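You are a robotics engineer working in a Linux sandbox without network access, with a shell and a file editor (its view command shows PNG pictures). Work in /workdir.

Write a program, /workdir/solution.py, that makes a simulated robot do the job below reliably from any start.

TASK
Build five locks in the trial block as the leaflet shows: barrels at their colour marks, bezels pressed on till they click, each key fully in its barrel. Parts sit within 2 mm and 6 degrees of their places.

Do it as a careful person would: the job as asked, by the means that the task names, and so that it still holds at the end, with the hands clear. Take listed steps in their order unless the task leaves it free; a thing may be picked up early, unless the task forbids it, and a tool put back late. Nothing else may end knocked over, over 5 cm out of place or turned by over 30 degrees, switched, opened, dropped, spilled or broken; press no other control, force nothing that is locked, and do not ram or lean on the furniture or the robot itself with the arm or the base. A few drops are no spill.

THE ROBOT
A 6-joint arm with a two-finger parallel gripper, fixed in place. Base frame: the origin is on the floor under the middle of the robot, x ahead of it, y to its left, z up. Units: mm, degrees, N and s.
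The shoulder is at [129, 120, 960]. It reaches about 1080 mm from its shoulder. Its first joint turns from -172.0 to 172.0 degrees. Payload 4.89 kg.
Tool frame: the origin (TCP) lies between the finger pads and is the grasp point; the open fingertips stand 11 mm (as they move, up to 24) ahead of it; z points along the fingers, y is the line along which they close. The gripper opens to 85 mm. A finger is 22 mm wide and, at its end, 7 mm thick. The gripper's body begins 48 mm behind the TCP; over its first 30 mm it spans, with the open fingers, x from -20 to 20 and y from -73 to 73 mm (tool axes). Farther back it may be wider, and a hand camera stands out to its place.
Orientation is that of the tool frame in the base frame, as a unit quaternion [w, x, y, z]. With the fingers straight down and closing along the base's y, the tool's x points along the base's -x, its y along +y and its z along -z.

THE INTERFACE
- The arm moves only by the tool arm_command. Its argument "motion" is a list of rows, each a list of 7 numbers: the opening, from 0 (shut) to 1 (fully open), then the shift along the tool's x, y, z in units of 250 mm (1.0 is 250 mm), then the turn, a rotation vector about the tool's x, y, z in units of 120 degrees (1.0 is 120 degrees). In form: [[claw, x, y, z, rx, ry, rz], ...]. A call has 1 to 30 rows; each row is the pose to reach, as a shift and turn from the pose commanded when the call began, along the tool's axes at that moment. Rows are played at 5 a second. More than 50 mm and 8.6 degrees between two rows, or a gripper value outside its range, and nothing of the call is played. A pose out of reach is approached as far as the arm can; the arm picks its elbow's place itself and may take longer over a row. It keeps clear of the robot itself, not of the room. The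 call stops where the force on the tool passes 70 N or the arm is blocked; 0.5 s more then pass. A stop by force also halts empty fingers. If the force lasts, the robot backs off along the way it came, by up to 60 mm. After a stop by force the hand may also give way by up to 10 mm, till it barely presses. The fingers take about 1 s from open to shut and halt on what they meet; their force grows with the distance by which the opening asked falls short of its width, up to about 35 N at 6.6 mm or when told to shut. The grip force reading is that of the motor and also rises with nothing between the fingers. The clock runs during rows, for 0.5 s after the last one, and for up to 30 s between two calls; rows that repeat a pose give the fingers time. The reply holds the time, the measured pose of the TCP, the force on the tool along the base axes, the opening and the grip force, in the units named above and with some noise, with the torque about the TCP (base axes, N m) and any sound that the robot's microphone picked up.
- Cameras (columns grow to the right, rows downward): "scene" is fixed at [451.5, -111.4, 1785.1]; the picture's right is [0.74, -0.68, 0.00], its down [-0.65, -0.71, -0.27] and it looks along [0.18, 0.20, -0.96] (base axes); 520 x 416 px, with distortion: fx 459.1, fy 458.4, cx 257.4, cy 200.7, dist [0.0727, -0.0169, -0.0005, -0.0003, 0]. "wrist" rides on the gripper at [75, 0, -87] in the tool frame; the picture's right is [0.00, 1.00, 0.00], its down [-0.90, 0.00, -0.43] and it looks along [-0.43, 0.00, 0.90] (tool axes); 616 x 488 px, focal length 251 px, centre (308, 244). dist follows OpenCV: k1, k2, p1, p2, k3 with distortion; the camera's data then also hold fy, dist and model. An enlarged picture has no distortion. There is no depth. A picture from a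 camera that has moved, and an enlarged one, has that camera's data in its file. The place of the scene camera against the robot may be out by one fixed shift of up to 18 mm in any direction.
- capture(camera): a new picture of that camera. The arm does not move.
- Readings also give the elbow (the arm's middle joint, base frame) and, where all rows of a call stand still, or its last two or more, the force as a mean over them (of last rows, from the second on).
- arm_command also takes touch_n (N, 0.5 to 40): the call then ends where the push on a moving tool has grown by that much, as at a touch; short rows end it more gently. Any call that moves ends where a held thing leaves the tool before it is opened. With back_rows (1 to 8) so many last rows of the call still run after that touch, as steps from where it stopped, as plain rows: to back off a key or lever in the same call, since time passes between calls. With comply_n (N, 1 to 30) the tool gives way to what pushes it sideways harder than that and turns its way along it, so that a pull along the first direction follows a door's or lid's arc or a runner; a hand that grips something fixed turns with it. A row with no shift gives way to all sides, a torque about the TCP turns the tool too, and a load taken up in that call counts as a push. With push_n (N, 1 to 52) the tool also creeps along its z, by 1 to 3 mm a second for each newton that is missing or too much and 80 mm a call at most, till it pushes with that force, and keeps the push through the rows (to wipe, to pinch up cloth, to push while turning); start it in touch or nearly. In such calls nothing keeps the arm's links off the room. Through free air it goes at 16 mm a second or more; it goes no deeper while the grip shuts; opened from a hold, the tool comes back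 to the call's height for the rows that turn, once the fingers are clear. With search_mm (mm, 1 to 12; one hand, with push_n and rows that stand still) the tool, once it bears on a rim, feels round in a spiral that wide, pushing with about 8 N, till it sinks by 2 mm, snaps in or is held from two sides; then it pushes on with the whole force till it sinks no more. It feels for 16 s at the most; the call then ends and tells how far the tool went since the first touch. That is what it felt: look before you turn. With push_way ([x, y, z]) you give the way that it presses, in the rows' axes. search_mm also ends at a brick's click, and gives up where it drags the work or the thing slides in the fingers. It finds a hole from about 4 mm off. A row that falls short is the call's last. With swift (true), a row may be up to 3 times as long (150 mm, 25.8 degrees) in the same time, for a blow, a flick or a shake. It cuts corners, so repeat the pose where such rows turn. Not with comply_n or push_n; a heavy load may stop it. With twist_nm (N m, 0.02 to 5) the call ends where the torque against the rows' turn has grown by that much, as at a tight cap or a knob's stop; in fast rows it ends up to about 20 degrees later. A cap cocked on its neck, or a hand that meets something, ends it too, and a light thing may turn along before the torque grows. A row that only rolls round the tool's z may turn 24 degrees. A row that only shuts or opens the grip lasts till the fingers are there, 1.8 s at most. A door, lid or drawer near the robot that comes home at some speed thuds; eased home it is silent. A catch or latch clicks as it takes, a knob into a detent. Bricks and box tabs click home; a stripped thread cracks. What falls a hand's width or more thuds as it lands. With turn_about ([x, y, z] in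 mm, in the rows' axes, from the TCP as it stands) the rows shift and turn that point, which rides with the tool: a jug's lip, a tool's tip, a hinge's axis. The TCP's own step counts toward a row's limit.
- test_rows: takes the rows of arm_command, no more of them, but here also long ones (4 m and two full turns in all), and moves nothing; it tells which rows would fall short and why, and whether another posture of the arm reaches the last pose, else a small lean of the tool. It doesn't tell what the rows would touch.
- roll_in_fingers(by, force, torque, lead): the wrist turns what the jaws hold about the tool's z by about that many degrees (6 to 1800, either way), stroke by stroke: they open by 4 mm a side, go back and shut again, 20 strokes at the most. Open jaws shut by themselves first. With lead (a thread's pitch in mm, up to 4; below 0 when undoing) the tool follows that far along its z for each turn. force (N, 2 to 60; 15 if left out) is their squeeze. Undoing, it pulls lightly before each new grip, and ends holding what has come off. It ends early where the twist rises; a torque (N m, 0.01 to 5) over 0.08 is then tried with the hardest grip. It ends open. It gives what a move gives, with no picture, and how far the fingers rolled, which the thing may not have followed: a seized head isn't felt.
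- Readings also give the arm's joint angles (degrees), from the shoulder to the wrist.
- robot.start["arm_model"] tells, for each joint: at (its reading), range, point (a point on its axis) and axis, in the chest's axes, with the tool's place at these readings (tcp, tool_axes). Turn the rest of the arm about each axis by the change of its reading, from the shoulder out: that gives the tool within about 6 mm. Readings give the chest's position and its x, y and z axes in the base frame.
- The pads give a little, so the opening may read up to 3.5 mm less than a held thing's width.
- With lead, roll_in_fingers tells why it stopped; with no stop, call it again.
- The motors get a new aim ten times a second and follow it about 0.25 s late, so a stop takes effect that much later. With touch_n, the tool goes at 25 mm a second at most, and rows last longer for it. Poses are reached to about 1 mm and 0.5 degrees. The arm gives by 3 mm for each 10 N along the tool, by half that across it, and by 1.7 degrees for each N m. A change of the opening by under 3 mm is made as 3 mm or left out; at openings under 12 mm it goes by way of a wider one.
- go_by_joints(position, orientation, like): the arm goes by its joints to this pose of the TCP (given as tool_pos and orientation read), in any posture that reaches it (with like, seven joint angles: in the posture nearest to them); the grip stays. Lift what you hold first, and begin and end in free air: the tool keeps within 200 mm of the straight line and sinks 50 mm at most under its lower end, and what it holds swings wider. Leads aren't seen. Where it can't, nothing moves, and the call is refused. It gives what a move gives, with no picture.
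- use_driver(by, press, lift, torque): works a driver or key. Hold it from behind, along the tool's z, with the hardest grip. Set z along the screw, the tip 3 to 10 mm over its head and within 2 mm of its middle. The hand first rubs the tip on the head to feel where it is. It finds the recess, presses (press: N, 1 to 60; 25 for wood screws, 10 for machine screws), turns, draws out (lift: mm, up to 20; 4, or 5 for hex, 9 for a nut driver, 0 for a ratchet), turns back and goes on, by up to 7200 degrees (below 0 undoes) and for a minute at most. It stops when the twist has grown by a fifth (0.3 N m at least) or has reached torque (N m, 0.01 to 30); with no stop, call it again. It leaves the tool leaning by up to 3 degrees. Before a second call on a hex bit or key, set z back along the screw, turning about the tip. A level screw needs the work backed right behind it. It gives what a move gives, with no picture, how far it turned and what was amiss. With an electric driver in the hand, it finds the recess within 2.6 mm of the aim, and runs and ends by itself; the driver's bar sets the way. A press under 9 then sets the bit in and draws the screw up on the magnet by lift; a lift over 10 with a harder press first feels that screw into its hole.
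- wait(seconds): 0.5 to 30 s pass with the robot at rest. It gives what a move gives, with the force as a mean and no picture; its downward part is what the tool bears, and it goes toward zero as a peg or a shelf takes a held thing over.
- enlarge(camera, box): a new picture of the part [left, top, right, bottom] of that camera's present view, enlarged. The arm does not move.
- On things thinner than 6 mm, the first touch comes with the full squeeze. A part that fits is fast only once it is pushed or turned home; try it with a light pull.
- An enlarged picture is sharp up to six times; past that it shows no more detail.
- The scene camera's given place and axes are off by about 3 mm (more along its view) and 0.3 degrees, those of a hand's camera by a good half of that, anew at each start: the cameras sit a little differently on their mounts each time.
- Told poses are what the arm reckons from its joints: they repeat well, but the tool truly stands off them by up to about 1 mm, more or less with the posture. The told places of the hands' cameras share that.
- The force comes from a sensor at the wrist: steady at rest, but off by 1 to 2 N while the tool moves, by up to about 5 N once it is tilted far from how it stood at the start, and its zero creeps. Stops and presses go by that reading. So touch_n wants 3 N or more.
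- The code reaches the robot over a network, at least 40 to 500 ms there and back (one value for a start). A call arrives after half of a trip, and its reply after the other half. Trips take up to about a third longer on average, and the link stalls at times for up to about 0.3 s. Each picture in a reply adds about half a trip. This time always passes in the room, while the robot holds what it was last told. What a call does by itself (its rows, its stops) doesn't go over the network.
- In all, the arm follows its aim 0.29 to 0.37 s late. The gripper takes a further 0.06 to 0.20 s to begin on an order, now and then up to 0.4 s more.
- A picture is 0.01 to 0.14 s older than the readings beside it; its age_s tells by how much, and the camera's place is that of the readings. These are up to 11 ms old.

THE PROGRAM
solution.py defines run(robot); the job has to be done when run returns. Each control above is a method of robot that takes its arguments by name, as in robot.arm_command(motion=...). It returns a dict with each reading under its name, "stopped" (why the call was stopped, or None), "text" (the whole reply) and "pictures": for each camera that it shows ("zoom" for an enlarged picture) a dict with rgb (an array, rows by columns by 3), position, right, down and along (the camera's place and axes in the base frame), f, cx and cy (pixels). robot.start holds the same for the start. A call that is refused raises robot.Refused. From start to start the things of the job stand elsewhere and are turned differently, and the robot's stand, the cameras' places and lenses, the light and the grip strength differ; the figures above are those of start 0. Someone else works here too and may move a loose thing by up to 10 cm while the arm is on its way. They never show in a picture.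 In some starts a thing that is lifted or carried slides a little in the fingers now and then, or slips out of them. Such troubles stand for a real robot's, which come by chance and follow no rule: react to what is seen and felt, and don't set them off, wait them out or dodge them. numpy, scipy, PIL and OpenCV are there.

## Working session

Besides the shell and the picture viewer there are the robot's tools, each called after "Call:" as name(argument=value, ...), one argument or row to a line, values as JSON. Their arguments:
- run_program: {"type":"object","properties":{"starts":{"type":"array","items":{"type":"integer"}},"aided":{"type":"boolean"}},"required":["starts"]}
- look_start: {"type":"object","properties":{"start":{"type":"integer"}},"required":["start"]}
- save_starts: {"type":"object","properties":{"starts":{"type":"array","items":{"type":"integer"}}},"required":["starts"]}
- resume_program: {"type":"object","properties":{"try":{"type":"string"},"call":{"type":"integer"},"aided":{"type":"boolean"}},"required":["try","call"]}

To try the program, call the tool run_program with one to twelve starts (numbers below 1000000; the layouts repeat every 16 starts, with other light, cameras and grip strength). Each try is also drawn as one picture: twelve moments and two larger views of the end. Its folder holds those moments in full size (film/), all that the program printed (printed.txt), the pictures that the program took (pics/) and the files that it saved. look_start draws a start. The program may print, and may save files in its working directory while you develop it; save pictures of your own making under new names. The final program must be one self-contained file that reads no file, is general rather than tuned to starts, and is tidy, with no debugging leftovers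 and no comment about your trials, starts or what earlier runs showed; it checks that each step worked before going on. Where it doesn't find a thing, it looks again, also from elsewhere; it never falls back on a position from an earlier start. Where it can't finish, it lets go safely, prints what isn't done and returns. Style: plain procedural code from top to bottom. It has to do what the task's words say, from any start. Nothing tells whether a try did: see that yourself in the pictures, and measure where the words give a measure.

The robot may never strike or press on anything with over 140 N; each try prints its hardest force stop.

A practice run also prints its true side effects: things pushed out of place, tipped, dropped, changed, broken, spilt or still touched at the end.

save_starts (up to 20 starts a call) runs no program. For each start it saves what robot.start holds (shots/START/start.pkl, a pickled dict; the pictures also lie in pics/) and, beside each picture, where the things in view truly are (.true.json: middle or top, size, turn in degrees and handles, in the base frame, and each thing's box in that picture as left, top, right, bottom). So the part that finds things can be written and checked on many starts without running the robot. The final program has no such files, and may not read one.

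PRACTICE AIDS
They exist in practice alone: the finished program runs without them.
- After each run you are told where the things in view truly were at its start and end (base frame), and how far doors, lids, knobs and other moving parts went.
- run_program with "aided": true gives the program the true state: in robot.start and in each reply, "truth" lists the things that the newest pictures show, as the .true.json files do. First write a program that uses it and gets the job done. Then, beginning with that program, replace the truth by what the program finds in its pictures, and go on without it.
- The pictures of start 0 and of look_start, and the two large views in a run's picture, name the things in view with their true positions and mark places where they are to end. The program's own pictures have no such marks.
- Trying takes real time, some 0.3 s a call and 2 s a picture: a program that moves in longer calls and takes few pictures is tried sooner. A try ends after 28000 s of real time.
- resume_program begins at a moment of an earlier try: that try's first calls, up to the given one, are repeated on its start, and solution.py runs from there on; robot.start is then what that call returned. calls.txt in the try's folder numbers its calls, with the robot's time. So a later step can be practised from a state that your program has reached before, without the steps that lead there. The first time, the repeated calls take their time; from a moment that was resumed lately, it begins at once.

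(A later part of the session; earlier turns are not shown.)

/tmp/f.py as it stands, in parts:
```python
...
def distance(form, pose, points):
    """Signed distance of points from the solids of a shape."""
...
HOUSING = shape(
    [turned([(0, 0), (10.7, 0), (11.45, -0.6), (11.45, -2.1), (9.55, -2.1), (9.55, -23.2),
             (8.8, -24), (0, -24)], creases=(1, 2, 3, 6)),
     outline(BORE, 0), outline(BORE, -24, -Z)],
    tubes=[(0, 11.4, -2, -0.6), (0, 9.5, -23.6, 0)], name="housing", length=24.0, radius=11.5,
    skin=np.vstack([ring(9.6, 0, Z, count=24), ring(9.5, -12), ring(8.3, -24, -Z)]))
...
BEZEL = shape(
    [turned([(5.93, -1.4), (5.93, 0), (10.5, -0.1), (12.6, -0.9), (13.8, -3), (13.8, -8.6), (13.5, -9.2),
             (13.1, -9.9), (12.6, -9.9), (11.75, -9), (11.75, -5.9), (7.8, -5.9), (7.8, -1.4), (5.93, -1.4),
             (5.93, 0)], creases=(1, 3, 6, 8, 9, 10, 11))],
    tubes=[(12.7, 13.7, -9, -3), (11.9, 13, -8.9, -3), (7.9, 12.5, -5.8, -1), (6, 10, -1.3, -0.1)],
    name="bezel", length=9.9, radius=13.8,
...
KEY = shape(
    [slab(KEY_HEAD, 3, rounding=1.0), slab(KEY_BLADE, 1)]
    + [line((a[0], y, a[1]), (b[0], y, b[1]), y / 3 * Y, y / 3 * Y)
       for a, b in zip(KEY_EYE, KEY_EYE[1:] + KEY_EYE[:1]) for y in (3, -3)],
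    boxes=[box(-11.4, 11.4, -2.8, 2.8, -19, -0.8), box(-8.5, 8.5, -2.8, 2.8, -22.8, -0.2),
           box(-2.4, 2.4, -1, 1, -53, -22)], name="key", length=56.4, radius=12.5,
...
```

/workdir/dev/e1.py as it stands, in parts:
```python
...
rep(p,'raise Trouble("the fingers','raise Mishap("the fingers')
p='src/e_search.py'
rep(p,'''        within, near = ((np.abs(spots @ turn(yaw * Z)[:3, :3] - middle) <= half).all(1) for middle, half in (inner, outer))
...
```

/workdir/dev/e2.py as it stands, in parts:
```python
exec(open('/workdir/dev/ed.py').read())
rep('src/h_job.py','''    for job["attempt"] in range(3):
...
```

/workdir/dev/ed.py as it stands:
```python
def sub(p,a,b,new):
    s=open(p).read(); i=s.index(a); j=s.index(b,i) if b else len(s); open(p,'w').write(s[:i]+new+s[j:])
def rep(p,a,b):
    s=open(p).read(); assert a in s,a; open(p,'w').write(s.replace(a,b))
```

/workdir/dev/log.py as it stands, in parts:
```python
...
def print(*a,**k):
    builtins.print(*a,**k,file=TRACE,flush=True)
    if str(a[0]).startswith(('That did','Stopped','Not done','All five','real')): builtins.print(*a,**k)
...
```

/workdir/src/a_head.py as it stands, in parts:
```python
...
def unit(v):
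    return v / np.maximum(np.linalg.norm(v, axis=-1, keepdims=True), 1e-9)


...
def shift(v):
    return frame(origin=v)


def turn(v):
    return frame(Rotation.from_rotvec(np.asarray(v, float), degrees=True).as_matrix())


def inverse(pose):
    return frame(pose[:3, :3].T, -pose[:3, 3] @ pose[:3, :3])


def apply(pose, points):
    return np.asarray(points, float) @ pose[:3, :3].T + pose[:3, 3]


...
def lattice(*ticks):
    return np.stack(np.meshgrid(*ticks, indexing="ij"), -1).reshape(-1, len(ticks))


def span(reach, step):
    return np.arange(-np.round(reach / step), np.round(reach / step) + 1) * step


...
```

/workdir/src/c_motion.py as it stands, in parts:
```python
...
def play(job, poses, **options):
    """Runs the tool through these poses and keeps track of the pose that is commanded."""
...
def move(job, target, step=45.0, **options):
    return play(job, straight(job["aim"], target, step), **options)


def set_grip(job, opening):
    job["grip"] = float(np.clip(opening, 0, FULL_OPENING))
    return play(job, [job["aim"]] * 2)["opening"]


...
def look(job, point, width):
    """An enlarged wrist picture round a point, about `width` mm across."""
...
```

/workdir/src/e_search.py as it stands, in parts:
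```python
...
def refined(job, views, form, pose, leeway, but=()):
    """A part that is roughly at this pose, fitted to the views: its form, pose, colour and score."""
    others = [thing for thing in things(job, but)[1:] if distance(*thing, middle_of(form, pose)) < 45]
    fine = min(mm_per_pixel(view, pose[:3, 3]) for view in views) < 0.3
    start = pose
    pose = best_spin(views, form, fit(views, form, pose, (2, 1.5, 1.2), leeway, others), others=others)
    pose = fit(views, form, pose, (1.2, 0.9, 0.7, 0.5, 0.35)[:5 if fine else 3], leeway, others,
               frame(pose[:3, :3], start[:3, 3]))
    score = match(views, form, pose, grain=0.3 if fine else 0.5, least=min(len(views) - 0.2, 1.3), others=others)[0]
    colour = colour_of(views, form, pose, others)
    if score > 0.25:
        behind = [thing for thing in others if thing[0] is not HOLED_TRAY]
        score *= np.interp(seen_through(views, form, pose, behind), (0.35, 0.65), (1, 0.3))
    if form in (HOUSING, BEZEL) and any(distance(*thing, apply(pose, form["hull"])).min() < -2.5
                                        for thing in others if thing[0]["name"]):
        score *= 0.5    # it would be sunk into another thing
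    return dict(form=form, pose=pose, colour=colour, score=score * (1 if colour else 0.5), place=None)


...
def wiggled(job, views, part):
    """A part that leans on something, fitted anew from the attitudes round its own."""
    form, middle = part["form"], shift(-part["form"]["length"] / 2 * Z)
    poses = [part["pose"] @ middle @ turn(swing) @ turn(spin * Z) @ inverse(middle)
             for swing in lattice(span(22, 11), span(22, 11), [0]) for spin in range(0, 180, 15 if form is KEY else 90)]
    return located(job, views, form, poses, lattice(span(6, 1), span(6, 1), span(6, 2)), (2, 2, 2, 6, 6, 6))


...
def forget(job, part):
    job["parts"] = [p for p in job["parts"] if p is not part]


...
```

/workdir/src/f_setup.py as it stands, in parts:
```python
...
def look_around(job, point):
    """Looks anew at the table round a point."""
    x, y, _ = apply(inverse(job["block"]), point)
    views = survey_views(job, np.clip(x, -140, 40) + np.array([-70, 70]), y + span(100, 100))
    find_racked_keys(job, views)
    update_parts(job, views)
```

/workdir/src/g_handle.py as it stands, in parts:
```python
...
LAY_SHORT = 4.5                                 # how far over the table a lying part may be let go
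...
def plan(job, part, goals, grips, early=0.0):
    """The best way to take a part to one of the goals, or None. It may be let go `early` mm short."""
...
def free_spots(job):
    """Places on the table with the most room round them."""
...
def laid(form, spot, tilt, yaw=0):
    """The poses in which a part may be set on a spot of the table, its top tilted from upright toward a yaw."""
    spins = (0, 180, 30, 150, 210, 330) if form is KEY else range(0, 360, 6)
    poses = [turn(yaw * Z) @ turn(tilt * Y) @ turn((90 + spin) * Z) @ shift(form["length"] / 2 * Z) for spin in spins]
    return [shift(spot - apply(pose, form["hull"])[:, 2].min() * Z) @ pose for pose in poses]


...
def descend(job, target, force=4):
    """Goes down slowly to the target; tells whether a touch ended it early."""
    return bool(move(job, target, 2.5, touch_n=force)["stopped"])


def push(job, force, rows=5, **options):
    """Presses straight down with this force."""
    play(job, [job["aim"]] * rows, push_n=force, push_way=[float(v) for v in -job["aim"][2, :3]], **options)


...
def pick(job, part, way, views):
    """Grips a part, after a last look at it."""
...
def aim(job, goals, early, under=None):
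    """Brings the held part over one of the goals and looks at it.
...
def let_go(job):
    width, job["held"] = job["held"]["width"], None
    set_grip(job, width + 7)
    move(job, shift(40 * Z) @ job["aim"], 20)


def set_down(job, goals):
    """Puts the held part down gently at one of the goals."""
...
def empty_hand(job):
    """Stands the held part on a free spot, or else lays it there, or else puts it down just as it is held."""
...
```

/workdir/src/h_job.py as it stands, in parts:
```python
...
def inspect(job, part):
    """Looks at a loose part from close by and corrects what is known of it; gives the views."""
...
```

```bash
cd /workdir && n=$(grep -n "bezel slipped" runs/029_start131/trace.txt | head -1 | cut -d: -f1); sed -n "$((n-8)),\$p" runs/029_start131/trace.txt | grep -v "NONE$" | cut -c1-175 | head -170
```

```text
      push 28  [ 0.7 -0.8 -2.2] [-5.8, 2.2, 28.1] click 
 565 #71  see_seat bezel [ 814.8 -271.8  789. ] d [ 0.   0.2 -0.5] turn [-0.4 -0.1 -1.2] tilt 0.4 yaw 88.8 score 0.70 grey
 565 == bezel 1
 571 #73  INSPECTED bezel [ 581.7 -246.3  749.8] d [ 0.  -0.1 -0.4] turn [ 0.  -0.   0.5] tilt 0.1 yaw -2.7 score 0.68 grey
      plan 0.1s cost 0.0 spare 12 w 28 pick tilt 0 yaw -3 put tilt 0 yaw 0 [-0.   0.  16.1]
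 573 #74  pick bezel [ 582.  -246.3  749.9] d [0.3 0.  0.1] turn [ 0.  -0.1 -0.6] tilt 0.2 yaw -3.3 score 0.68 grey
      shut 26.5
 581   STOP stopped in row 5: the held thing left the tool; the commanded pose is now the measured one [] [582.3, -246.2, 846.4] 0.0 [-0.1, 0.1, 0.1]
That did not work: a bezel slipped out of the fingers
 593 SURVEY 6 views 11s gone new bezg0.65[ 590. -253.  745.] lacking []
 593 == bezel 1
 602 #76  INSPECTED bezel [ 589.9 -252.6  740.1] d [ 0.  -0.1 -9.5] turn [-179.6   -3.3   -1.1] tilt 179.2 yaw 6.2 score 0.77 grey
      plan 2.1s cost 17.0 spare 12 w 28 pick tilt 48 yaw 90 put tilt 40 yaw 0 [-3.4  0.  17.3]
      plan 4.8s cost 17.0 spare 12 w 28 pick tilt 48 yaw 90 put tilt 40 yaw 0 [-3.4  0.  17.3]
      plan 20.6s cost 23.1 spare 12 w 28 pick tilt 46 yaw 36 put tilt 47 yaw -90 [10.2  0.  26.5]
 618 #77  pick bezel [ 589.9 -252.6  740.1] d [-0. -0.  0.] turn [-0.  -0.1  0.6] tilt 179.3 yaw 5.6 score 0.71 grey
      shut 27.5
 631 #78  held bezel [794.  185.1 780.9] d [ 0.  -0.2  0. ] turn [-0.5 -1.   0. ] tilt 87.0 yaw -5.0 score 0.46 open 27.5 
      target [0. 0. 0.] short 0 tilt 46 yaw -90
      down set_down [-0.6  0.  -0.7] [0.1, -0.3, 2.0] TOUCH
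 638 == bezel 1
 646 #80  INSPECTED bezel [ 646.7 -448.   758.3] d [-0.  -0.4 -0.4] turn [ 0.1  0.  -1.6] tilt 0.0 yaw 8.0 score 0.70 grey
      plan 0.4s cost 0.0 spare 12 w 28 pick tilt 0 yaw 8 put tilt 0 yaw 0 [-0.   0.  16.1]
 648 #81  pick bezel [ 646.9 -448.1  758.3] d [ 0.2 -0.  -0. ] turn [ 0.1 -0.  -0.7] tilt 0.1 yaw 7.3 score 0.70 grey
      shut 26.5
 659 #82  held bezel [ 815.1 -215.5  816.5] d [ 0.1 -0.   0.5] turn [ 0.1 -0.3  0. ] tilt 0.4 yaw 0.4 score 0.55 open 26.5 
      target [-0.  -0.1  0. ] short 0 tilt 0 yaw 0
      down insert [0.2 0.1 0.7] [-0.3, 0.2, 0.7] TOUCH
 669 #83  see_seat bezel [ 814.5 -216.   790.7] d [-0.2 -0.   1.2] turn [-0.3  0.1 -1.9] tilt 0.3 yaw 88.2 score 0.80 grey
      down press [-0.4 -0.2  1.2] [-1.0, 0.5, 3.8] 
      push 28  [ 0.4 -0.6 -2.1] [-7.3, 3.6, 27.7] click 
 686 #84  see_seat bezel [ 815.5 -215.9  788.7] d [ 0.7  0.1 -0.8] turn [-0.4 -0.2 -1.2] tilt 0.4 yaw 88.8 score 0.75 grey
 686 == bezel 2
 693 #86  INSPECTED bezel [ 565.6 -396.9  750.3] d [-0.3 -0.2 -0.2] turn [ 0.  -0.1  1.5] tilt 0.2 yaw -8.4 score 0.73 grey
      plan 0.1s cost 0.0 spare 12 w 28 pick tilt 0 yaw 7 put tilt 0 yaw -3 [-0.   0.  16.1]
 695 #87  pick bezel [ 565.6 -396.9  750.3] d [ 0.1  0.  -0. ] turn [ 0.  -0.1  1. ] tilt 0.3 yaw -7.4 score 0.68 grey
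      shut 26.5
 706 #88  held bezel [ 815.5 -160.9  816.7] d [0.1 0.  0.4] turn [ 0.  0. -0.] tilt 0.0 yaw -18.1 score 0.55 open 26.5 
      target [ 0.4 -0.   0. ] short 0 tilt 0 yaw -3
      down insert [-0.2  0.1  0.8] [-0.4, -0.1, 1.1] TOUCH
 717 #89  see_seat bezel [ 815.1 -160.   790.1] d [ 0.4 -0.   0.6] turn [-0.5 -0.  -0.6] tilt 0.5 yaw 89.4 score 0.76 grey
      down press [-0.3  0.1  1.8] [-1.0, -0.3, 3.1] 
      push 28  [ 0.2 -0.1 -1.5] [-8.0, 2.6, 27.9] click 
 733 #90  see_seat bezel [ 815.  -160.2  789.6] d [ 0.4 -0.2  0.1] turn [-0.3 -0.   2.4] tilt 0.3 yaw -87.6 score 0.79 grey
 733 == bezel 3
 739 #92  INSPECTED bezel [ 599.8 -344.1  753.9] d [ 0.3 -0.1 -1.5] turn [ 0.3  0.1 -1. ] tilt 23.0 yaw 12.2 score 0.72 grey
      plan 0.2s cost 2.5 spare 12 w 28 pick tilt 23 yaw 0 put tilt 0 yaw 1 [-0.  -0.  16.1]
 743 #93  pick bezel [ 599.8 -344.2  754. ] d [ 0.  -0.   0.1] turn [-0.2  0.1  0.4] tilt 23.0 yaw 12.6 score 0.72 grey
      shut 26.7
 754 #94  held bezel [ 813.8 -103.9  816.4] d [-0.3  0.  -0.7] turn [ 0.1  0.8 -0. ] tilt 1.4 yaw 12.2 score 0.51 open 25.1 
      target [ 0.3 -0.   0. ] short 0 tilt 1 yaw 1
      down insert [-0.1  0.4  0.6] [-0.6, 0.2, 3.5] 
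 764 #95  see_seat bezel [ 814.8 -103.7  790. ] d [0.2 0.3 0.6] turn [-0.4 -0.1 -0.2] tilt 0.4 yaw 89.8 score 0.75 grey
      down press [ 0.5 -0.1  1.9] [-0.2, -0.2, 0.6] TOUCH
      push 28  [ 0.8  0.1 -1.5] [-6.7, 0.5, 30.8] click 
 780 #96  see_seat bezel [ 815.2 -103.2  789.2] d [ 0.5  0.8 -0.3] turn [-0.4 -0.1 -2. ] tilt 0.5 yaw 88.0 score 0.79 grey
 780 == bezel 4
That did not work: no bezel is found where one was seen
 810 SURVEY 6 views 1s gone new bezg0.58[793. 204. 745.] lacking []
 810 == bezel 4
 815 #99  INSPECTED bezel [793.  204.3 739.8] d [  0.   -0.  -10.7] turn [-179.9    4.1   -0.8] tilt 179.4 yaw 4.0 score 0.78 grey
      plan 0.5s cost 17.0 spare 12 w 28 pick tilt 48 yaw 90 put tilt 40 yaw 0 [-3.4  0.  17.3]
      plan 0.7s cost 17.0 spare 12 w 28 pick tilt 48 yaw 90 put tilt 40 yaw 0 [-3.4  0.  17.3]
      plan 0.6s cost 17.0 spare 12 w 28 pick tilt 48 yaw 90 put tilt 40 yaw 0 [-3.4  0.  17.3]
      plan 0.9s cost 17.3 spare 12 w 28 pick tilt 43 yaw -90 put tilt 45 yaw 0 [-3.7  0.  17.6]
      plan 2.9s cost 20.8 spare 12 w 28 pick tilt 45 yaw -56 put tilt 47 yaw -90 [-12.2   0.   25.1]
 832 #100 pick bezel [793.  204.2 739.7] d [ 0.  -0.1 -0. ] turn [-0.1  0.1  0.7] tilt 179.3 yaw 3.3 score 0.72 grey
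      shut 26.7
 842 #101 held bezel [694.8 237.5 781.6] d [-0.   2.6  1. ] turn [ 0.6 -0.5 -0. ] tilt 88.5 yaw 1.0 score 0.74 open 26.7 SLID
 844 #102 held bezel [694.3 234.8 780.7] d [0.  0.1 0. ] turn [-0.1  0.  -0. ] tilt 87.8 yaw 1.4 score 0.72 open 26.7 
      target [0. 0. 0.] short 4.5 tilt 48 yaw -90
      down set_down [ 0.2 -0.   2.1] [2.1, 0.9, 0.5] TOUCH
 851 == bezel 4
 857 #104 INSPECTED bezel [691.8 223.5 745.7] d [ -2.6 -11.4  -9. ] turn [-66.5  79.   61.7] tilt 23.3 yaw 89.2 score 0.61 grey
 857 DRAG [-120.8  382.9    0.6] ('tip', array([-120.8,  382.9,    2.6]), 'tilt 0 yaw 0', 'way', array([-18.,  -0.,   0.]))
      down drag_clear [ 0.6 -0.   5.8] [0.0, 0.4, 1.1] TOUCH
 889 SURVEY 6 views 2s gone new bezg0.61[677. 224. 745.] lacking []
 889 == bezel 4
 895 #106 INSPECTED bezel [678.3 223.1 739.7] d [ 1.2 -0.6 -9.9] turn [-179.8   -2.    -1.4] tilt 179.1 yaw -25.4 score 0.74 grey
      plan 0.3s cost 17.0 spare 12 w 28 pick tilt 48 yaw 90 put tilt 40 yaw 0 [-3.4  0.  17.3]
      plan 1.3s cost 20.2 spare 12 w 28 pick tilt 44 yaw 5 put tilt 47 yaw 90 [-12.2   0.   25.1]
 900 #107 pick bezel [678.4 223.1 739.6] d [ 0.1  0.  -0.1] turn [ 0.1  0.1 -0.8] tilt 179.0 yaw -24.6 score 0.63 grey
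      shut 27.5
 911 #108 held bezel [774.8 204.6 781.1] d [-0.1 -0.5  0.5] turn [-0.4 -0.7 -0. ] tilt 88.6 yaw -2.5 score 0.64 open 27.5 
      target [0. 0. 0.] short 3 tilt 48 yaw 90
      down set_down [ 0.6 -0.1  2.2] [0.4, -0.7, 0.5] TOUCH
 918 == bezel 4
That did not work: no bezel is found where one was seen
 942 SURVEY 6 views 2s gone new bezg0.56[779. 222. 745.] lacking []
 942 == bezel 4
 949 #111 INSPECTED bezel [779.5 222.7 739.6] d [  0.6   0.6 -10.6] turn [-179.8    6.8   -1.2] tilt 179.2 yaw -6.8 score 0.76 grey
      plan 0.5s cost 17.0 spare 12 w 28 pick tilt 48 yaw 90 put tilt 40 yaw 0 [-3.4  0.  17.3]
      plan 0.5s cost 17.0 spare 12 w 28 pick tilt 48 yaw 90 put tilt 40 yaw 0 [-3.4  0.  17.3]
      plan 0.4s cost 17.0 spare 12 w 28 pick tilt 48 yaw 90 put tilt 40 yaw 0 [-3.4  0.  17.3]
      plan 0.8s cost 17.3 spare 12 w 28 pick tilt 43 yaw -90 put tilt 45 yaw 0 [-3.7  0.  17.6]
      plan 2.0s cost 22.7 spare 12 w 28 pick tilt 44 yaw -37 put tilt 47 yaw -90 [-12.2   0.   26.3]
 963 #112 pick bezel [779.5 222.7 739.5] d [ 0. -0. -0.] turn [-0.   0.1  0.3] tilt 179.1 yaw -7.2 score 0.65 grey
      shut 26.7
 974 #113 held bezel [674.2 235.7 781.5] d [0.  0.7 0.8] turn [ 0.4 -0.7 -0. ] tilt 88.7 yaw 2.6 score 0.74 open 26.7 
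      target [0. 0. 0.] short 3 tilt 48 yaw -90
      down set_down [-0.4  0.3  1.7] [2.1, 1.2, 0.6] TOUCH
 981 == bezel 4
 987 #115 INSPECTED bezel [675.1 224.3 739.6] d [  0.7 -10.6 -15. ] turn [ 77.8 -52.4 -39. ] tilt 178.9 yaw -8.8 score 0.64 grey
      plan 0.3s cost 17.0 spare 12 w 28 pick tilt 48 yaw 90 put tilt 40 yaw 0 [-3.4  0.  17.3]
      plan 1.6s cost 20.3 spare 12 w 28 pick tilt 44 yaw -39 put tilt 47 yaw 90 [-12.2   0.   25.1]
 993 #116 pick bezel [675.3 224.2 739.5] d [ 0.1 -0.1 -0.1] turn [-0.1  0.1  1.8] tilt 178.8 yaw -10.5 score 0.59 grey
      shut 27.3
1005 #117 held bezel [774.5 204.  781.7] d [-0.1 -0.5  0.4] turn [ 0.4 -0.6 -0. ] tilt 88.6 yaw 2.1 score 0.63 open 27.3 
      target [0. 0. 0.] short 3 tilt 48 yaw 90
      down set_down [-0.5 -0.3  1.8] [0.2, -1.4, 1.4] TOUCH
1011 == bezel 4
1017 #119 INSPECTED bezel [772.6 215.8 739.4] d [ -1.8  10.8 -15.2] turn [ 75.7 -54.8 -38.5] tilt 178.9 yaw -11.1 score 0.68 grey
      plan 0.5s cost 17.0 spare 12 w 28 pick tilt 48 yaw 90 put tilt 40 yaw 0 [-3.4  0.  17.3]
      plan 0.4s cost 17.0 spare 12 w 28 pick tilt 48 yaw 90 put tilt 40 yaw 0 [-3.4  0.  17.3]
      plan 0.6s cost 17.0 spare 12 w 28 pick tilt 48 yaw 90 put tilt 40 yaw 0 [-3.4  0.  17.3]
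      plan 0.3s cost 17.3 spare 12 w 28 pick tilt 43 yaw -90 put tilt 45 yaw 0 [-3.7  0.  17.6]
      plan 1.3s cost 23.0 spare 12 w 28 pick tilt 45 yaw -41 put tilt 47 yaw -90 [-12.2  -0.   26.3]
1031 #120 pick bezel [772.6 215.8 739.4] d [ 0.  0. -0.] turn [ 0.1 -0.1  0.7] tilt 178.9 yaw -11.8 score 0.62 grey
      shut 27.5
1042 #121 held bezel [674.3 236.1 782.2] d [-0.   0.7  0.7] turn [-0.2  0.6  0. ] tilt 88.7 yaw 2.4 score 0.74 open 27.5 
      target [0. 0. 0.] short 1.5 tilt 48 yaw -90
      down set_down [-0.   0.3  1.7] [2.3, 0.6, 0.7] TOUCH
1048 == bezel 4
1054 #123 INSPECTED bezel [671.7 222.9 745.7] d [ -2.7 -12.1  -9. ] turn [ -69.9 -111.5  110.2] tilt 24.3 yaw 26.6 score 0.62 grey
1054 DRAG [-140.9  382.     0.6] ('tip', array([-140.9,  382. ,    2.6]), 'tilt 0 yaw 0', 'way', array([-18.,  -0.,   0.]))
      down drag_clear [0.7 0.  5.7] [0.3, 0.2, 1.1] TOUCH
1084 SURVEY 6 views 1s gone new bezg0.60[666. 224. 745.] lacking []
1084 == bezel 4
1089 #125 INSPECTED bezel [667.  222.2 739. ] d [  1.2  -1.6 -10.8] turn [179.8   1.9   1.6] tilt 179.0 yaw -2.4 score 0.73 grey
      plan 0.3s cost 17.0 spare 12 w 28 pick tilt 48 yaw 90 put tilt 40 yaw 0 [-3.4  0.  17.3]
      plan 2.3s cost 22.3 spare 12 w 28 pick tilt 44 yaw -2 put tilt 47 yaw 90 [-12.2  -0.   26.3]
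1095 #126 pick bezel [667.2 222.1 738.8] d [ 0.2 -0.  -0.1] turn [-0.   0.1  0.2] tilt 178.9 yaw -2.5 score 0.68 grey
      shut 27.3
1106 #127 held bezel [774.6 204.7 780.6] d [-0.1 -0.3 -0. ] turn [-0.  -0.3  0. ] tilt 88.5 yaw 88.2 score 0.60 open 26.7 
      target [0. 0. 0.] short 1.5 tilt 47 yaw 90
      down set_down [-0.  -0.   0.8] [0.1, -1.4, 0.9] TOUCH
1113 == bezel 4
1119 #129 INSPECTED bezel [775.8 213.6 739.7] d [  1.4   8.6 -14.8] turn [ 81.2 -62.8 -80.8] tilt 178.6 yaw 15.6 score 0.68 grey
      plan 0.6s cost 17.0 spare 12 w 28 pick tilt 48 yaw 90 put tilt 40 yaw 0 [-3.4  0.  17.3]
      plan 0.4s cost 17.0 spare 12 w 28 pick tilt 48 yaw 90 put tilt 40 yaw 0 [-3.4  0.  17.3]
      plan 0.3s cost 17.0 spare 12 w 28 pick tilt 48 yaw 90 put tilt 40 yaw 0 [-3.4  0.  17.3]
      plan 0.5s cost 17.3 spare 12 w 28 pick tilt 43 yaw -90 put tilt 45 yaw 0 [-3.7  0.  17.6]
      plan 1.5s cost 23.0 spare 12 w 28 pick tilt 45 yaw -44 put tilt 47 yaw -90 [-12.2   0.   26.3]
1133 #130 pick bezel [775.8 213.5 739.6] d [ 0.  -0.1 -0.1] turn [ 0.2 -0.   0.7] tilt 178.6 yaw 14.9 score 0.62 grey
      shut 27.5
1144 #131 held bezel [674.3 236.3 782.3] d [-0.   0.6  0.6] turn [-0.5  0.5  0. ] tilt 88.6 yaw 0.6 score 0.73 open 27.5 
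      target [0. 0. 0.] short 1.5 tilt 48 yaw -90
      down set_down [0.3 0.9 1.3] [1.9, 1.1, 0.7] TOUCH
1150 == bezel 4
1156 #133 INSPECTED bezel [675.  223.9 739.5] d [  0.6 -11.1 -15.1] turn [ 40.6 112.5 115.2] tilt 179.3 yaw -9.9 score 0.67 grey
      plan 0.5s cost 17.0 spare 12 w 28 pick tilt 48 yaw 90 put tilt 40 yaw 0 [-3.4  0.  17.3]
      plan 1.6s cost 22.1 spare 12 w 28 pick tilt 46 yaw 110 put tilt 47 yaw 90 [-12.2  -0.   25.1]
1164 #134 pick bezel [675.  223.9 739.5] d [ 0.  0. -0.] turn [ 0.  -0.  -0.5] tilt 179.3 yaw -9.4 score 0.63 grey
      shut 27.5
1175 #135 held bezel [774.6 203.9 782.9] d [-0.  -1.5  2.3] turn [-1.1  0.7  0. ] tilt 89.0 yaw 0.5 score 0.66 open 26.7 SLID
That did not work: a bezel sits too askew in the fingers
      down empty_hand [0.  0.4 5.8] [-0.2, -0.2, 1.3] TOUCH
That did not work: a bezel had to be put down askew
1198 SURVEY 6 views 1s gone new bezg0.54[709. 241. 745.] lacking []
1198 == bezel 4
1203 #137 INSPECTED bezel [708.8 241.  739.4] d [ -0.    0.1 -10.6] turn [-179.9   -3.    -1.4] tilt 179.2 yaw -7.3 score 0.74 grey
      plan 0.4s cost 17.0 spare 12 w 28 pick tilt 48 yaw 90 put tilt 40 yaw 0 [-3.4  0.  17.3]
      plan 0.3s cost 17.0 spare 12 w 28 pick tilt 48 yaw 90 put tilt 40 yaw 0 [-3.4  0.  17.3]
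      plan 1.3s cost 22.4 spare 12 w 28 pick tilt 44 yaw -7 put tilt 47 yaw 90 [-12.2  -0.   26.3]
1210 #138 pick bezel [709.  241.  739.3] d [ 0.1 -0.  -0.1] turn [ 0.   0.  -0.4] tilt 179.2 yaw -7.0 score 0.72 grey
      shut 27.5
1222 #139 held bezel [794.  184.3 780. ] d [-0.  -0.3 -0. ] turn [ 0.1 -0.5 -0. ] tilt 88.4 yaw -85.8 score 0.57 open 27.3 
      target [0. 0. 0.] short 3 tilt 47 yaw 90
      down set_down [-0.1 -0.4  1. ] [-0.1, -0.9, 1.4] TOUCH
1228 == bezel 4
```

```bash
cd /workdir && for f in runs/02[1-9]_*/trace.txt; do awk -v f=$f '/held bezel/{h=$0} /down set_down/{if(last ~ /target/ && h!="" && hl>NR-4){p=1; print f; print substr(h,1,140); print last; print $0}} /held bezel/{hl=NR} /INSPECTED bezel|SURVEY/{if(p){print "   -> " substr($0,1,150); p=0}} {last=$0}' $f; done | grep -v "029_start131" | head -120
```

```text
runs/021_start100/trace.txt
 767 #81  held bezel [697.1 240.9 774. ] d [-0.   0.1 -0.1] turn [0. 0. 0.] tilt 0.5 yaw -0.0 score 0.56 open 27.6 
      target [0. 0. 0.] short 3 tilt 10 yaw 0
      down set_down [ 0.1 -0.3  1.5] [0.0, 0.3, 1.8] TOUCH
runs/021_start100/trace.txt
 980 #103 held bezel [694.4 240.  775.7] d [-0.1  0.  -0.3] turn [-0.  -0.4  0. ] tilt 0.5 yaw 0.3 score 0.53 open 27.6 
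      target [0. 0. 0.] short 1.5 tilt 3 yaw -0
      down set_down [ 0.1 -0.6  1.6] [0.4, 0.0, 1.6] TOUCH
runs/021_start100/trace.txt
1065 #110 held bezel [697.6 240.3 777.3] d [-0.1  0.  -0.1] turn [-0.  -0.2 -0. ] tilt 0.5 yaw -0.3 score 0.54 open 27.2 
      target [0. 0. 0.] short 1.5 tilt 3 yaw 0
      down set_down [0.2 0.2 1.8] [0.4, -0.2, 1.8] TOUCH
runs/021_start100/trace.txt
1151 #117 held bezel [694.5 239.5 775.1] d [-0.1 -0.  -0.1] turn [-0.  -0.1 -0. ] tilt 0.2 yaw 0.3 score 0.53 open 27.2 
      target [0. 0. 0.] short 3 tilt 9 yaw -0
      down set_down [ 0.5 -0.1  0.9] [0.7, -0.6, 1.8] TOUCH
runs/021_start100/trace.txt
1236 #124 held bezel [694.5 239.2 776.9] d [ 0. -0. -0.] turn [0. 0. 0.] tilt 0.3 yaw -0.1 score 0.49 open 26.8 
      target [0. 0. 0.] short 0 tilt 1 yaw -0
      down set_down [-0.6 -0.2 -0. ] [0.4, 0.8, 1.4] TOUCH
runs/021_start100/trace.txt
1324 #131 held bezel [696.5 240.4 774.1] d [-0.  0.  0.] turn [0.  0.1 0. ] tilt 0.1 yaw -0.1 score 0.51 open 26.8 
      target [0. 0. 0.] short 0 tilt 1 yaw -0
      down set_down [ 0.1  0.1 -0.8] [0.3, 0.5, 1.7] TOUCH
runs/021_start100/trace.txt
1408 #138 held bezel [696.8 240.3 775.7] d [-0.  0. -0.] turn [-0.   0.1  0. ] tilt 0.3 yaw -0.5 score 0.50 open 26.8 
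      target [0. 0. 0.] short 1.5 tilt 2 yaw 0
      down set_down [0.3 0.2 1.9] [0.2, 0.6, 1.2] TOUCH
runs/021_start100/trace.txt
1493 #145 held bezel [694.8 239.8 773.2] d [ 0. -0. -0.] turn [ 0.  -0.1 -0. ] tilt 0.5 yaw 0.0 score 0.51 open 26.8 
      target [0. 0. 0.] short 0 tilt 0 yaw 0
      down set_down [-0.3 -0.5 -0.1] [-0.1, 1.0, 1.9] TOUCH
runs/021_start100/trace.txt
1579 #152 held bezel [694.  240.  775.3] d [ 0. -0. -0.] turn [ 0.  -0.1 -0. ] tilt 0.5 yaw 0.2 score 0.51 open 26.8 
      target [0. 0. 0.] short 0 tilt 0 yaw 0
      down set_down [-0.1 -0.4 -0.2] [0.5, 0.4, 1.9] TOUCH
runs/021_start100/trace.txt
1665 #159 held bezel [696.  240.3 776.8] d [ 0. -0.  0.] turn [ 0. -0. -0.] tilt 0.6 yaw -0.0 score 0.53 open 26.8 
      target [0. 0. 0.] short 0 tilt 0 yaw 0
      down set_down [ 0.3  0.2 -0.1] [0.7, 0.5, 1.5] TOUCH
runs/021_start100/trace.txt
1751 #166 held bezel [696.6 240.9 776.2] d [ 0. -0. -0.] turn [ 0. -0.  0.] tilt 0.6 yaw -0.5 score 0.54 open 26.8 
      target [0. 0. 0.] short 0 tilt 1 yaw -0
      down set_down [ 0.3 -0.3 -0.7] [0.7, 0.3, 1.8] TOUCH
runs/021_start100/trace.txt
1837 #173 held bezel [695.4 239.8 775.3] d [ 0. -0. -0.] turn [ 0.  0. -0.] tilt 0.3 yaw -0.1 score 0.54 open 26.8 
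      target [0. 0. 0.] short 0 tilt 0 yaw -0
      down set_down [-0.4 -0.3 -0.3] [0.6, 0.6, 1.5] TOUCH
runs/021_start100/trace.txt
1924 #181 held bezel [695.5 239.5 774. ] d [-0.   0.1 -0.2] turn [0.  0.2 0. ] tilt 0.1 yaw 0.1 score 0.48 open 26.8 
      target [0. 0. 0.] short 0 tilt 4 yaw -0
      down set_down [ 0.3 -0.2  0.2] [0.4, 0.2, 2.2] TOUCH
   -> 1964 SURVEY 6 views 5s gone new keyw0.48/107[ 764. -294.  753.] lacking []
runs/021_start107/trace.txt
 852 #82  held bezel [716.  271.2 776.1] d [-0.1  0.1 -0.2] turn [ 0.2 -0.1  0. ] tilt 0.5 yaw -45.5 score 0.54 open 27.1 
      target [0. 0. 0.] short 3 tilt 5 yaw -0
      down set_down [-0.1  0.2  2.7] [0.6, 0.2, 0.4] TOUCH
runs/021_start107/trace.txt
1122 #104 held bezel [715.  271.7 773.3] d [-0.  0. -0.] turn [ 0.1 -0.1  0. ] tilt 0.4 yaw -45.3 score 0.51 open 27.1 
      target [0. 0. 0.] short 3 tilt 2 yaw 0
      down set_down [ 0.  -0.2  2.6] [0.8, 0.5, 0.4] TOUCH
runs/021_start107/trace.txt
1230 #111 held bezel [714.4 271.1 774.8] d [ 0.  0. -0.] turn [-0.  0.  0.] tilt 0.2 yaw -45.4 score 0.50 open 27.1 
      target [0. 0. 0.] short 0 tilt 1 yaw -0
      down set_down [ 0.5  0.4 -0.2] [0.5, 0.3, -0.1] TOUCH
runs/021_start107/trace.txt
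1338 #118 held bezel [714.  271.1 774.6] d [-0.2 -0.  -0.6] turn [-0.4  0.4  0. ] tilt 0.5 yaw -45.0 score 0.47 open 26.9 
      target [0. 0. 0.] short 1.5 tilt 3 yaw 0
      down set_down [-0.2 -0.   1.4] [0.8, 0.4, 0.5] TOUCH
runs/021_start107/trace.txt
1444 #125 held bezel [714.5 271.2 774.5] d [-0.  0. -0.] turn [ 0.  -0.2 -0. ] tilt 0.2 yaw -45.2 score 0.56 open 26.9 
      target [0. 0. 0.] short 1.5 tilt 3 yaw 0
      down set_down [-0.5 -0.   2. ] [0.5, 0.4, 0.0] TOUCH
runs/021_start107/trace.txt
1552 #132 held bezel [714.9 270.7 773.1] d [-0.  0. -0.] turn [-0.  0.  0.] tilt 0.5 yaw -45.1 score 0.49 open 26.9 
      target [0. 0. 0.] short 0 tilt 0 yaw -0
      down set_down [-0.3 -0.   0.1] [0.9, 0.2, 0.3] TOUCH
runs/021_start107/trace.txt
1661 #139 held bezel [714.6 271.  774.3] d [-0. -0.  0.] turn [-0.  0. -0.] tilt 0.3 yaw -45.2 score 0.52 open 26.9 
      target [0. 0. 0.] short 0 tilt 0 yaw -0
      down set_down [ 0.4  0.5 -0.4] [0.6, 0.2, 0.1] TOUCH
runs/021_start107/trace.txt
1771 #146 held bezel [715.6 270.9 774.9] d [-0. -0. -0.] turn [-0.  0.  0.] tilt 0.1 yaw -45.4 score 0.51 open 26.9 
      target [0. 0. 0.] short 0 tilt 0 yaw -0
      down set_down [ 0.1  0.3 -0.1] [1.1, 0.3, 0.4] TOUCH
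runs/021_start107/trace.txt
1879 #153 held bezel [713.7 270.5 775. ] d [-0. -0. -0.] turn [ 0.  -0.1 -0. ] tilt 0.4 yaw -45.0 score 0.55 open 26.9 
      target [0. 0. 0.] short 1.5 tilt 3 yaw 0
      down set_down [-0.2 -0.2  2. ] [1.0, 0.5, 0.1] TOUCH
runs/021_start107/trace.txt
1985 #160 held bezel [715.  271.  774.1] d [-0.1 -0.  -0.1] turn [ 0.1 -0.1  0. ] tilt 0.1 yaw -45.4 score 0.53 open 26.9 
      target [0. 0. 0.] short 3 tilt 3 yaw 0
      down set_down [0.9 0.2 2.6] [0.8, 0.5, -0.2] TOUCH
runs/021_start107/trace.txt
2091 #167 held bezel [712.6 269.7 774.7] d [-0.1  0.  -0.1] turn [ 0.1 -0.2  0. ] tilt 0.1 yaw -44.6 score 0.53 open 26.9 
      target [0. 0. 0.] short 1.5 tilt 2 yaw -0
      down set_down [-0.1  0.1  2.1] [1.4, 0.8, -0.1] TOUCH
runs/021_start107/trace.txt
2198 #174 held bezel [712.8 269.7 775.8] d [-0. -0. -0.] turn [ 0. -0. -0.] tilt 0.4 yaw -44.7 score 0.50 open 26.9 
      target [0. 0. 0.] short 1.5 tilt 2 yaw -0
      down set_down [ 0.6 -0.2  2.1] [1.1, 0.4, 0.4] TOUCH
runs/021_start107/trace.txt
2306 #181 held bezel [713.4 270.2 774.5] d [-0.  0. -0.] turn [-0.1 -0.1 -0. ] tilt 0.2 yaw -44.8 score 0.50 open 26.9 
      target [0. 0. 0.] short 0 tilt 1 yaw 0
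      down set_down [ 0.1 -0.1  0.5] [1.3, 0.8, 0.1] TOUCH
   -> 2352 SURVEY 6 views 5s gone new keyw0.60/91[ 920. -315.  743.] lacking []
 631 #78  held bezel [794.  185.1 780.9] d [ 0.  -0.2  0. ] turn [-0.5 -1.   0. ] tilt 87.0 yaw -5.0 score 0.46 open 27.5 
      target [0. 0. 0.] short 0 tilt 46 yaw -90
      down set_down [-0.6  0.  -0.7] [0.1, -0.3, 2.0] TOUCH
   ->  646 #80  INSPECTED bezel [ 646.7 -448.   758.3] d [-0.  -0.4 -0.4] turn [ 0.1  0.  -1.6] tilt 0.0 yaw 8.0 score 0.70 grey
 844 #102 held bezel [694.3 234.8 780.7] d [0.  0.1 0. ] turn [-0.1  0.  -0. ] tilt 87.8 yaw 1.4 score 0.72 open 26.7 
      target [0. 0. 0.] short 4.5 tilt 48 yaw -90
      down set_down [ 0.2 -0.   2.1] [2.1, 0.9, 0.5] TOUCH
   ->  857 #104 INSPECTED bezel [691.8 223.5 745.7] d [ -2.6 -11.4  -9. ] turn [-66.5  79.   61.7] tilt 23.3 yaw 89.2 score 0.61 grey
 911 #108 held bezel [774.8 204.6 781.1] d [-0.1 -0.5  0.5] turn [-0.4 -0.7 -0. ] tilt 88.6 yaw -2.5 score 0.64 open 27.5 
      target [0. 0. 0.] short 3 tilt 48 yaw 90
      down set_down [ 0.6 -0.1  2.2] [0.4, -0.7, 0.5] TOUCH
   ->  942 SURVEY 6 views 2s gone new bezg0.56[779. 222. 745.] lacking []
 974 #113 held bezel [674.2 235.7 781.5] d [0.  0.7 0.8] turn [ 0.4 -0.7 -0. ] tilt 88.7 yaw 2.6 score 0.74 open 26.7 
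      target [0. 0. 0.] short 3 tilt 48 yaw -90
```

```bash
cd /workdir && cat > dev/flip.py <<'EOF'

PAD_OFFSETS=(0,-3.5,3.5,-5,5,-7,7,-8.5,8.5)
def build(job):
    variants=[(20,True,98),(12,True,98),(30,False,98),(20,False,92),(8,True,92),(30,True,104)]
    k=int(job['robot'].start['pictures']['scene']['position'][0]*10)%6
    spot=next(free_spots(job)); point=None
    for n in range(12):
      try:
        if job['held']: empty_hand(job)
        bez=[p for p in job['parts'] if p['form'] is BEZEL]
        part=min(bez,key=lambda p:np.linalg.norm(p['pose'][:3,3]-spot))
        views=inspect(job,part)
        up=part['pose'][2,2]>0.5
        N,light,tilt=variants[k%6]
        way=None
        for yaw in (90,-90,45,-45,135,-135,180,0):
            goals=laid(BEZEL,spot,88,yaw) if up else laid(BEZEL,spot-2.5*Z,tilt,yaw)
            way=plan(job,part,goals,BEZEL['grips'],LAY_SHORT if up else 0)
            if way: break
        if not way: print('no way'); k+=1; continue
        pick(job,part,way,views)
        if up:
            set_down(job,way['goals']); forget(job,job['parts'][-1]); look_around(job,spot); continue
        k+=1
        goal,_=aim(job,[shift(2.5*Z)@g for g in way['goals']],LAY_SHORT); tool=goal@inverse(job['held']['pose']); JOB['ref']=tool
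        move(job,shift(10*Z)@tool,touch_n=6); descend(job,shift(-5*Z)@tool)
        print('VARIANT',N,light,tilt,'touch at',(job['tool']-tool)[:3,3],'open',job['reply']['opening'])
        if light: set_grip(job,job['reply']['opening']-1.5); print('light',job['reply']['opening'],job['reply']['grip_force'])
        w=-unit(goal[:3,2]*(1,1,0)); pw=[float(v) for v in -job['aim'][2,:3]]
        play(job,[job['aim']]*5,push_n=N,push_way=pw); r=job['reply']; print('  pressed',(job['tool']-tool)[:3,3],r['ft_force'],r['moment'])
        for j in range(4):
            play(job,[shift(d*w)@job['aim'] for d in (1,2,3,3)],push_n=N,push_way=pw); r=job['reply']
            print('  dragged %.1f'%((job['tool']-tool)[:3,3]@w),'dz %.1f'%(job['tool']-tool)[2,3],'F along %.1f up %.1f'%(np.array(r['ft_force'])@w,r['ft_force'][2]),r['opening'],r['stopped'])
        push(job,1,rows=4)
        v=look(job,(job['tool']@job['held']['pose'])[:3,3],70); LOG.append(('flip','bezel',job['tool']@job['held']['pose'],[dict(v,fields={},rgb=cv2.imencode('.jpg',v['rgb'],[1,96])[1])],tool,0)); print('  pic',len(LOG)-1)
        let_go(job); look_around(job,spot)
      except Mishap as m:
        print('That did not work:',m.args[0]); look_around(job,spot)
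EOF
cat > dev/e3.py <<'EOF'
exec(open('/workdir/dev/ed.py').read())
rep('src/e_search.py','''    if form in (HOUSING, BEZEL) and any(distance(*thing, apply(pose, form["hull"])).min() < -2.5
                                        for thing in others if thing[0]["name"]):
        score *= 0.5    # it would be sunk into another thing
''','''    hull = apply(pose, form["hull"])
    clash = any(distance(*thing, hull).min() < -2.5 for thing in others if thing[0]["name"])
    if hull[:, 2].min() < job["block"][2, 3] - 4 or (clash and form in (HOUSING, BEZEL)):
        score *= 0.5    # it would be sunk into the table or into another thing
''')
rep('src/e_search.py','''    poses = [part["pose"] @ middle @ turn(swing) @ turn(spin * Z) @ inverse(middle)
             for swing in lattice(span(22, 11), span(22, 11), [0]) for spin in range(0, 180, 15 if form is KEY else 90)]
''','''    swings, spins = lattice(span(22, 11), span(22, 11), [0]), range(0, 180, 15 if form is KEY else 90)
    poses = [part["pose"] @ middle @ turn(swing) @ turn(spin * Z) @ inverse(middle)
             for swing in swings for spin in spins]
''')
EOF
python3 dev/e3.py; ./mk.sh dev/flip.py
```

```text
(no output)
```

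Call:
run_program(
  starts=[4,5,11],
)

```text
start 4: the program ran to its end; ended at 285 s after 110 calls; force stops 0; side effects: none; picture: runs/030_start4/film.png
truly, at the start (base frame, mm): lock housing middle [561.0, 9.0, 752.0], turned 66.0 degrees; red barrel middle [578.0, -88.0, 756.0], turned 128.0 degrees; lock housing middle [551.0, -210.0, 752.0], turned 153.0 degrees; yellow barrel middle [630.0, 231.0, 756.0], turned 129.0 degrees; lock housing middle [775.0, 72.0, 752.0], turned -110.0 degrees; green barrel middle [664.0, -119.0, 764.0], turned 76.0 degrees; lock housing middle [700.0, 216.0, 752.0], turned -159.0 degrees; blue barrel middle [635.0, 5.0, 764.0], turned -90.0 degrees; lock housing middle [585.0, -132.0, 752.0], turned 18.0 degrees; white barrel middle [692.0, 170.0, 756.0], turned 61.0 degrees; chrome bezel middle [697.0, -165.0, 745.0], turned -165.0 degrees; red trial key middle [699.0, -333.0, 776.0], turned -95.0 degrees; chrome bezel middle [622.0, -302.0, 753.0], turned -122.0 degrees; yellow trial key middle [691.0, -433.0, 776.0], turned -95.0 degrees; chrome bezel middle [562.0, -355.0, 745.0], turned -170.0 degrees; green trial key middle [703.0, -283.0, 776.0], turned -95.0 degrees
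truly, at the end (base frame, mm): lock housing middle [561.0, 9.0, 752.0], turned 66.0 degrees; red barrel middle [578.0, -88.0, 756.0], turned 128.0 degrees; lock housing middle [551.0, -210.0, 752.0], turned 153.0 degrees; yellow barrel middle [630.0, 231.0, 756.0], turned 129.0 degrees; lock housing middle [775.0, 72.0, 752.0], turned -110.0 degrees; green barrel middle [664.0, -119.0, 764.0], turned 76.0 degrees; lock housing middle [700.0, 216.0, 752.0], turned -159.0 degrees; blue barrel middle [635.0, 5.0, 764.0], turned -90.0 degrees; lock housing middle [585.0, -132.0, 752.0], turned 18.0 degrees; white barrel middle [692.0, 170.0, 756.0], turned 61.0 degrees; chrome bezel middle [697.0, -165.0, 745.0], turned -165.0 degrees; red trial key middle [699.0, -333.0, 776.0], turned -95.0 degrees; chrome bezel middle [622.0, -302.0, 753.0], turned -122.0 degrees; yellow trial key middle [691.0, -433.0, 776.0], turned -95.0 degrees; chrome bezel middle [562.0, -355.0, 745.0], turned -170.0 degrees; green trial key middle [703.0, -283.0, 776.0], turned -95.0 degrees
Not done: housing 1, housing 2, housing 3, housing 4, housing 5, barrel 1, barrel 2, barrel 3, barrel 4, barrel 5, bezel 1, bezel 2, bezel 3, bezel 4, bezel 5, key 1, key 2, key 3, key 4, key 5
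real 382 s

start 5: the program crashed; ended at 191 s after 104 calls; force stops 0; side effects: none; picture: runs/030_start5/film.png
truly, at the start (base frame, mm): lock housing middle [601.0, -39.0, 752.0], turned 126.0 degrees; red barrel middle [728.0, 56.0, 764.0], turned 29.0 degrees; lock housing middle [647.0, 180.0, 752.0], turned 13.0 degrees; yellow barrel middle [701.0, 304.0, 756.0], turned -84.0 degrees; lock housing middle [777.0, -68.0, 752.0], turned -12.0 degrees; green barrel middle [721.0, -67.0, 756.0], turned -9.0 degrees; lock housing middle [910.0, 122.0, 752.0], turned -21.0 degrees; blue barrel middle [625.0, 134.0, 756.0], turned -140.0 degrees; lock housing middle [854.0, 168.0, 752.0], turned -21.0 degrees; white barrel middle [736.0, 184.0, 764.0], turned 40.0 degrees; chrome bezel middle [733.0, -137.0, 753.0], turned -58.0 degrees; red trial key middle [769.0, -237.0, 776.0], turned -93.0 degrees; chrome bezel middle [642.0, -170.0, 745.0], turned 104.0 degrees; yellow trial key middle [764.0, -337.0, 776.0], turned -93.0 degrees; chrome bezel middle [636.0, -278.0, 745.0], turned -96.0 degrees; green trial key middle [771.0, -187.0, 776.0], turned -93.0 degrees
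truly, at the end (base frame, mm): lock housing middle [601.0, -39.0, 752.0], turned 126.0 degrees; red barrel middle [728.0, 56.0, 764.0], turned 29.0 degrees; lock housing middle [647.0, 180.0, 752.0], turned 13.0 degrees; yellow barrel middle [701.0, 304.0, 756.0], turned -84.0 degrees; lock housing middle [777.0, -68.0, 752.0], turned -12.0 degrees; green barrel middle [721.0, -67.0, 756.0], turned -9.0 degrees; lock housing middle [910.0, 122.0, 752.0], turned -21.0 degrees; blue barrel middle [625.0, 134.0, 756.0], turned -140.0 degrees; lock housing middle [854.0, 168.0, 752.0], turned -21.0 degrees; white barrel middle [736.0, 184.0, 764.0], turned 40.0 degrees; chrome bezel middle [733.0, -137.0, 753.0], turned -58.0 degrees; red trial key middle [769.0, -237.0, 776.0], turned -93.0 degrees; chrome bezel middle [642.0, -170.0, 745.0], turned 104.0 degrees; yellow trial key middle [764.0, -337.0, 776.0], turned -93.0 degrees; chrome bezel middle [636.0, -278.0, 745.0], turned -96.0 degrees; green trial key middle [771.0, -187.0, 776.0], turned -93.0 degrees
That did not work: a bezel slipped out of the fingers
real 231 s
Traceback (most recent call last):
  File "solution.py", line 1960, in build
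    play(job,[shift(d*w)@job['aim'] for d in (1,2,3,3)],push_n=N,push_way=pw); r=job['reply']
    ~~~~^^^^^^^^^^^^^^^^^^^^^^^^^^^^^^^^^^^^^^^^^^^^^^^^^^^^^^^^^^^^^^^^^^^^^
  File "solution.py", line 538, in play
    raise Mishap(f"a {held['form']['name']} slipped out of the fingers", (job["tool"] @ held["pose"])[:3, 3])
<run_path>.Mishap: ('a bezel slipped out of the fingers', array([ 666.2, -436.9,  749.1]))

During handling of the above exception, another exception occurred:

Traceback (most recent call last):
  File "solution.py", line 1844, in <lambda>
    f=globals()[name]; globals()[name]=lambda *a,**k:g(f,*a,**k)
                                                     ~^^^^^^^^^^
  File "solution.py", line 1925, in _
    try: f(robot)
         ~^^^^^^^
  File "solution.py", line 1822, in run
    build(job)
    ~~~~~^^^^^
  File "solution.py", line 1966, in build
    print('That did not work:',m.args[0]); look_around(job,spot)
                                           ~~~~~~~~~~~^^^^^^^^^^
  File "solution.py", line 1168, in look_around
    views = survey_views(job, np.clip(x, -140, 40) + np.array([-70, 70]), y + span(100, 100))
  File "solution.py", line 1122, in survey_views
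    views += views_from(job, point, 275, 320)
             ~~~~~~~~~~^^^^^^^^^^^^^^^^^^^^^^
  File "solution.py", line 1844, in <lambda>
    f=globals()[name]; globals()[name]=lambda *a,**k:g(f,*a,**k)
                                                     ~^^^^^^^^^^
  File "solution.py", line 1855, in _
    JOB['views']=f(job,point,*a,**k)
                 ~^^^^^^^^^^^^^^^^^^
  File "solution.py", line 675, in views_from
    travel(job, tool)
    ~~~~~~^^^^^^^^^^^
  File "solution.py", line 630, in travel
    raise Mishap("the arm did not get where it was sent", job["tool"][:3, 3])
<run_path>.Mishap: ('the arm did not get where it was sent', array([ 707.7, -541.9,  916.6]))

start 11: the program ran to its end; ended at 550 s after 318 calls; force stops 0; side effects: none; picture: runs/030_start11/film.png
truly, at the start (base frame, mm): lock housing middle [789.0, 237.0, 752.0], turned 127.0 degrees; red barrel middle [735.0, 5.0, 764.0], turned -90.0 degrees; lock housing middle [930.0, 177.0, 752.0], turned 13.0 degrees; yellow barrel middle [732.0, 229.0, 756.0], turned -145.0 degrees; lock housing middle [774.0, -150.0, 752.0], turned -140.0 degrees; green barrel middle [788.0, -100.0, 756.0], turned -85.0 degrees; lock housing middle [724.0, -159.0, 752.0], turned 148.0 degrees; blue barrel middle [681.0, -47.0, 756.0], turned -130.0 degrees; lock housing middle [876.0, 90.0, 752.0], turned -42.0 degrees; white barrel middle [659.0, 68.0, 756.0], turned -177.0 degrees; chrome bezel middle [673.0, -123.0, 745.0], turned 176.0 degrees; red trial key middle [818.0, -320.0, 776.0], turned -90.0 degrees; chrome bezel middle [666.0, -276.0, 745.0], turned -176.0 degrees; yellow trial key middle [818.0, -420.0, 776.0], turned -90.0 degrees; chrome bezel middle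 [748.0, -318.0, 753.0], turned -90.0 degrees; green trial key middle [819.0, -270.0, 776.0], turned -90.0 degrees
truly, at the end (base frame, mm): lock housing middle [789.0, 237.0, 752.0], turned 127.0 degrees; red barrel middle [735.0, 5.0, 764.0], turned -90.0 degrees; lock housing middle [930.0, 177.0, 752.0], turned 13.0 degrees; yellow barrel middle [732.0, 229.0, 756.0], turned -145.0 degrees; lock housing middle [774.0, -150.0, 752.0], turned -140.0 degrees; green barrel middle [788.0, -100.0, 756.0], turned -85.0 degrees; lock housing middle [724.0, -159.0, 752.0], turned 148.0 degrees; blue barrel middle [681.0, -47.0, 756.0], turned -130.0 degrees; lock housing middle [876.0, 90.0, 752.0], turned -42.0 degrees; chrome bezel middle [876.0, 272.0, 745.0], turned 69.0 degrees; red trial key middle [818.0, -320.0, 776.0], turned -90.0 degrees; chrome bezel middle [666.0, -276.0, 745.0], turned -176.0 degrees; yellow trial key middle [818.0, -420.0, 776.0], turned -90.0 degrees; chrome bezel middle [748.0, -318.0, 753.0], turned -90.0 degrees; green trial key middle [819.0, -270.0, 776.0], turned -90.0 degrees; chrome bezel middle [684.0, -378.0, 745.0], turned -166.0 degrees
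Not done: housing 1, housing 2, housing 3, housing 4, housing 5, barrel 1, barrel 2, barrel 3, barrel 4, barrel 5, bezel 1, bezel 2, bezel 3, bezel 4, bezel 5, key 1, key 2, key 3, key 4, key 5
real 749 s
```

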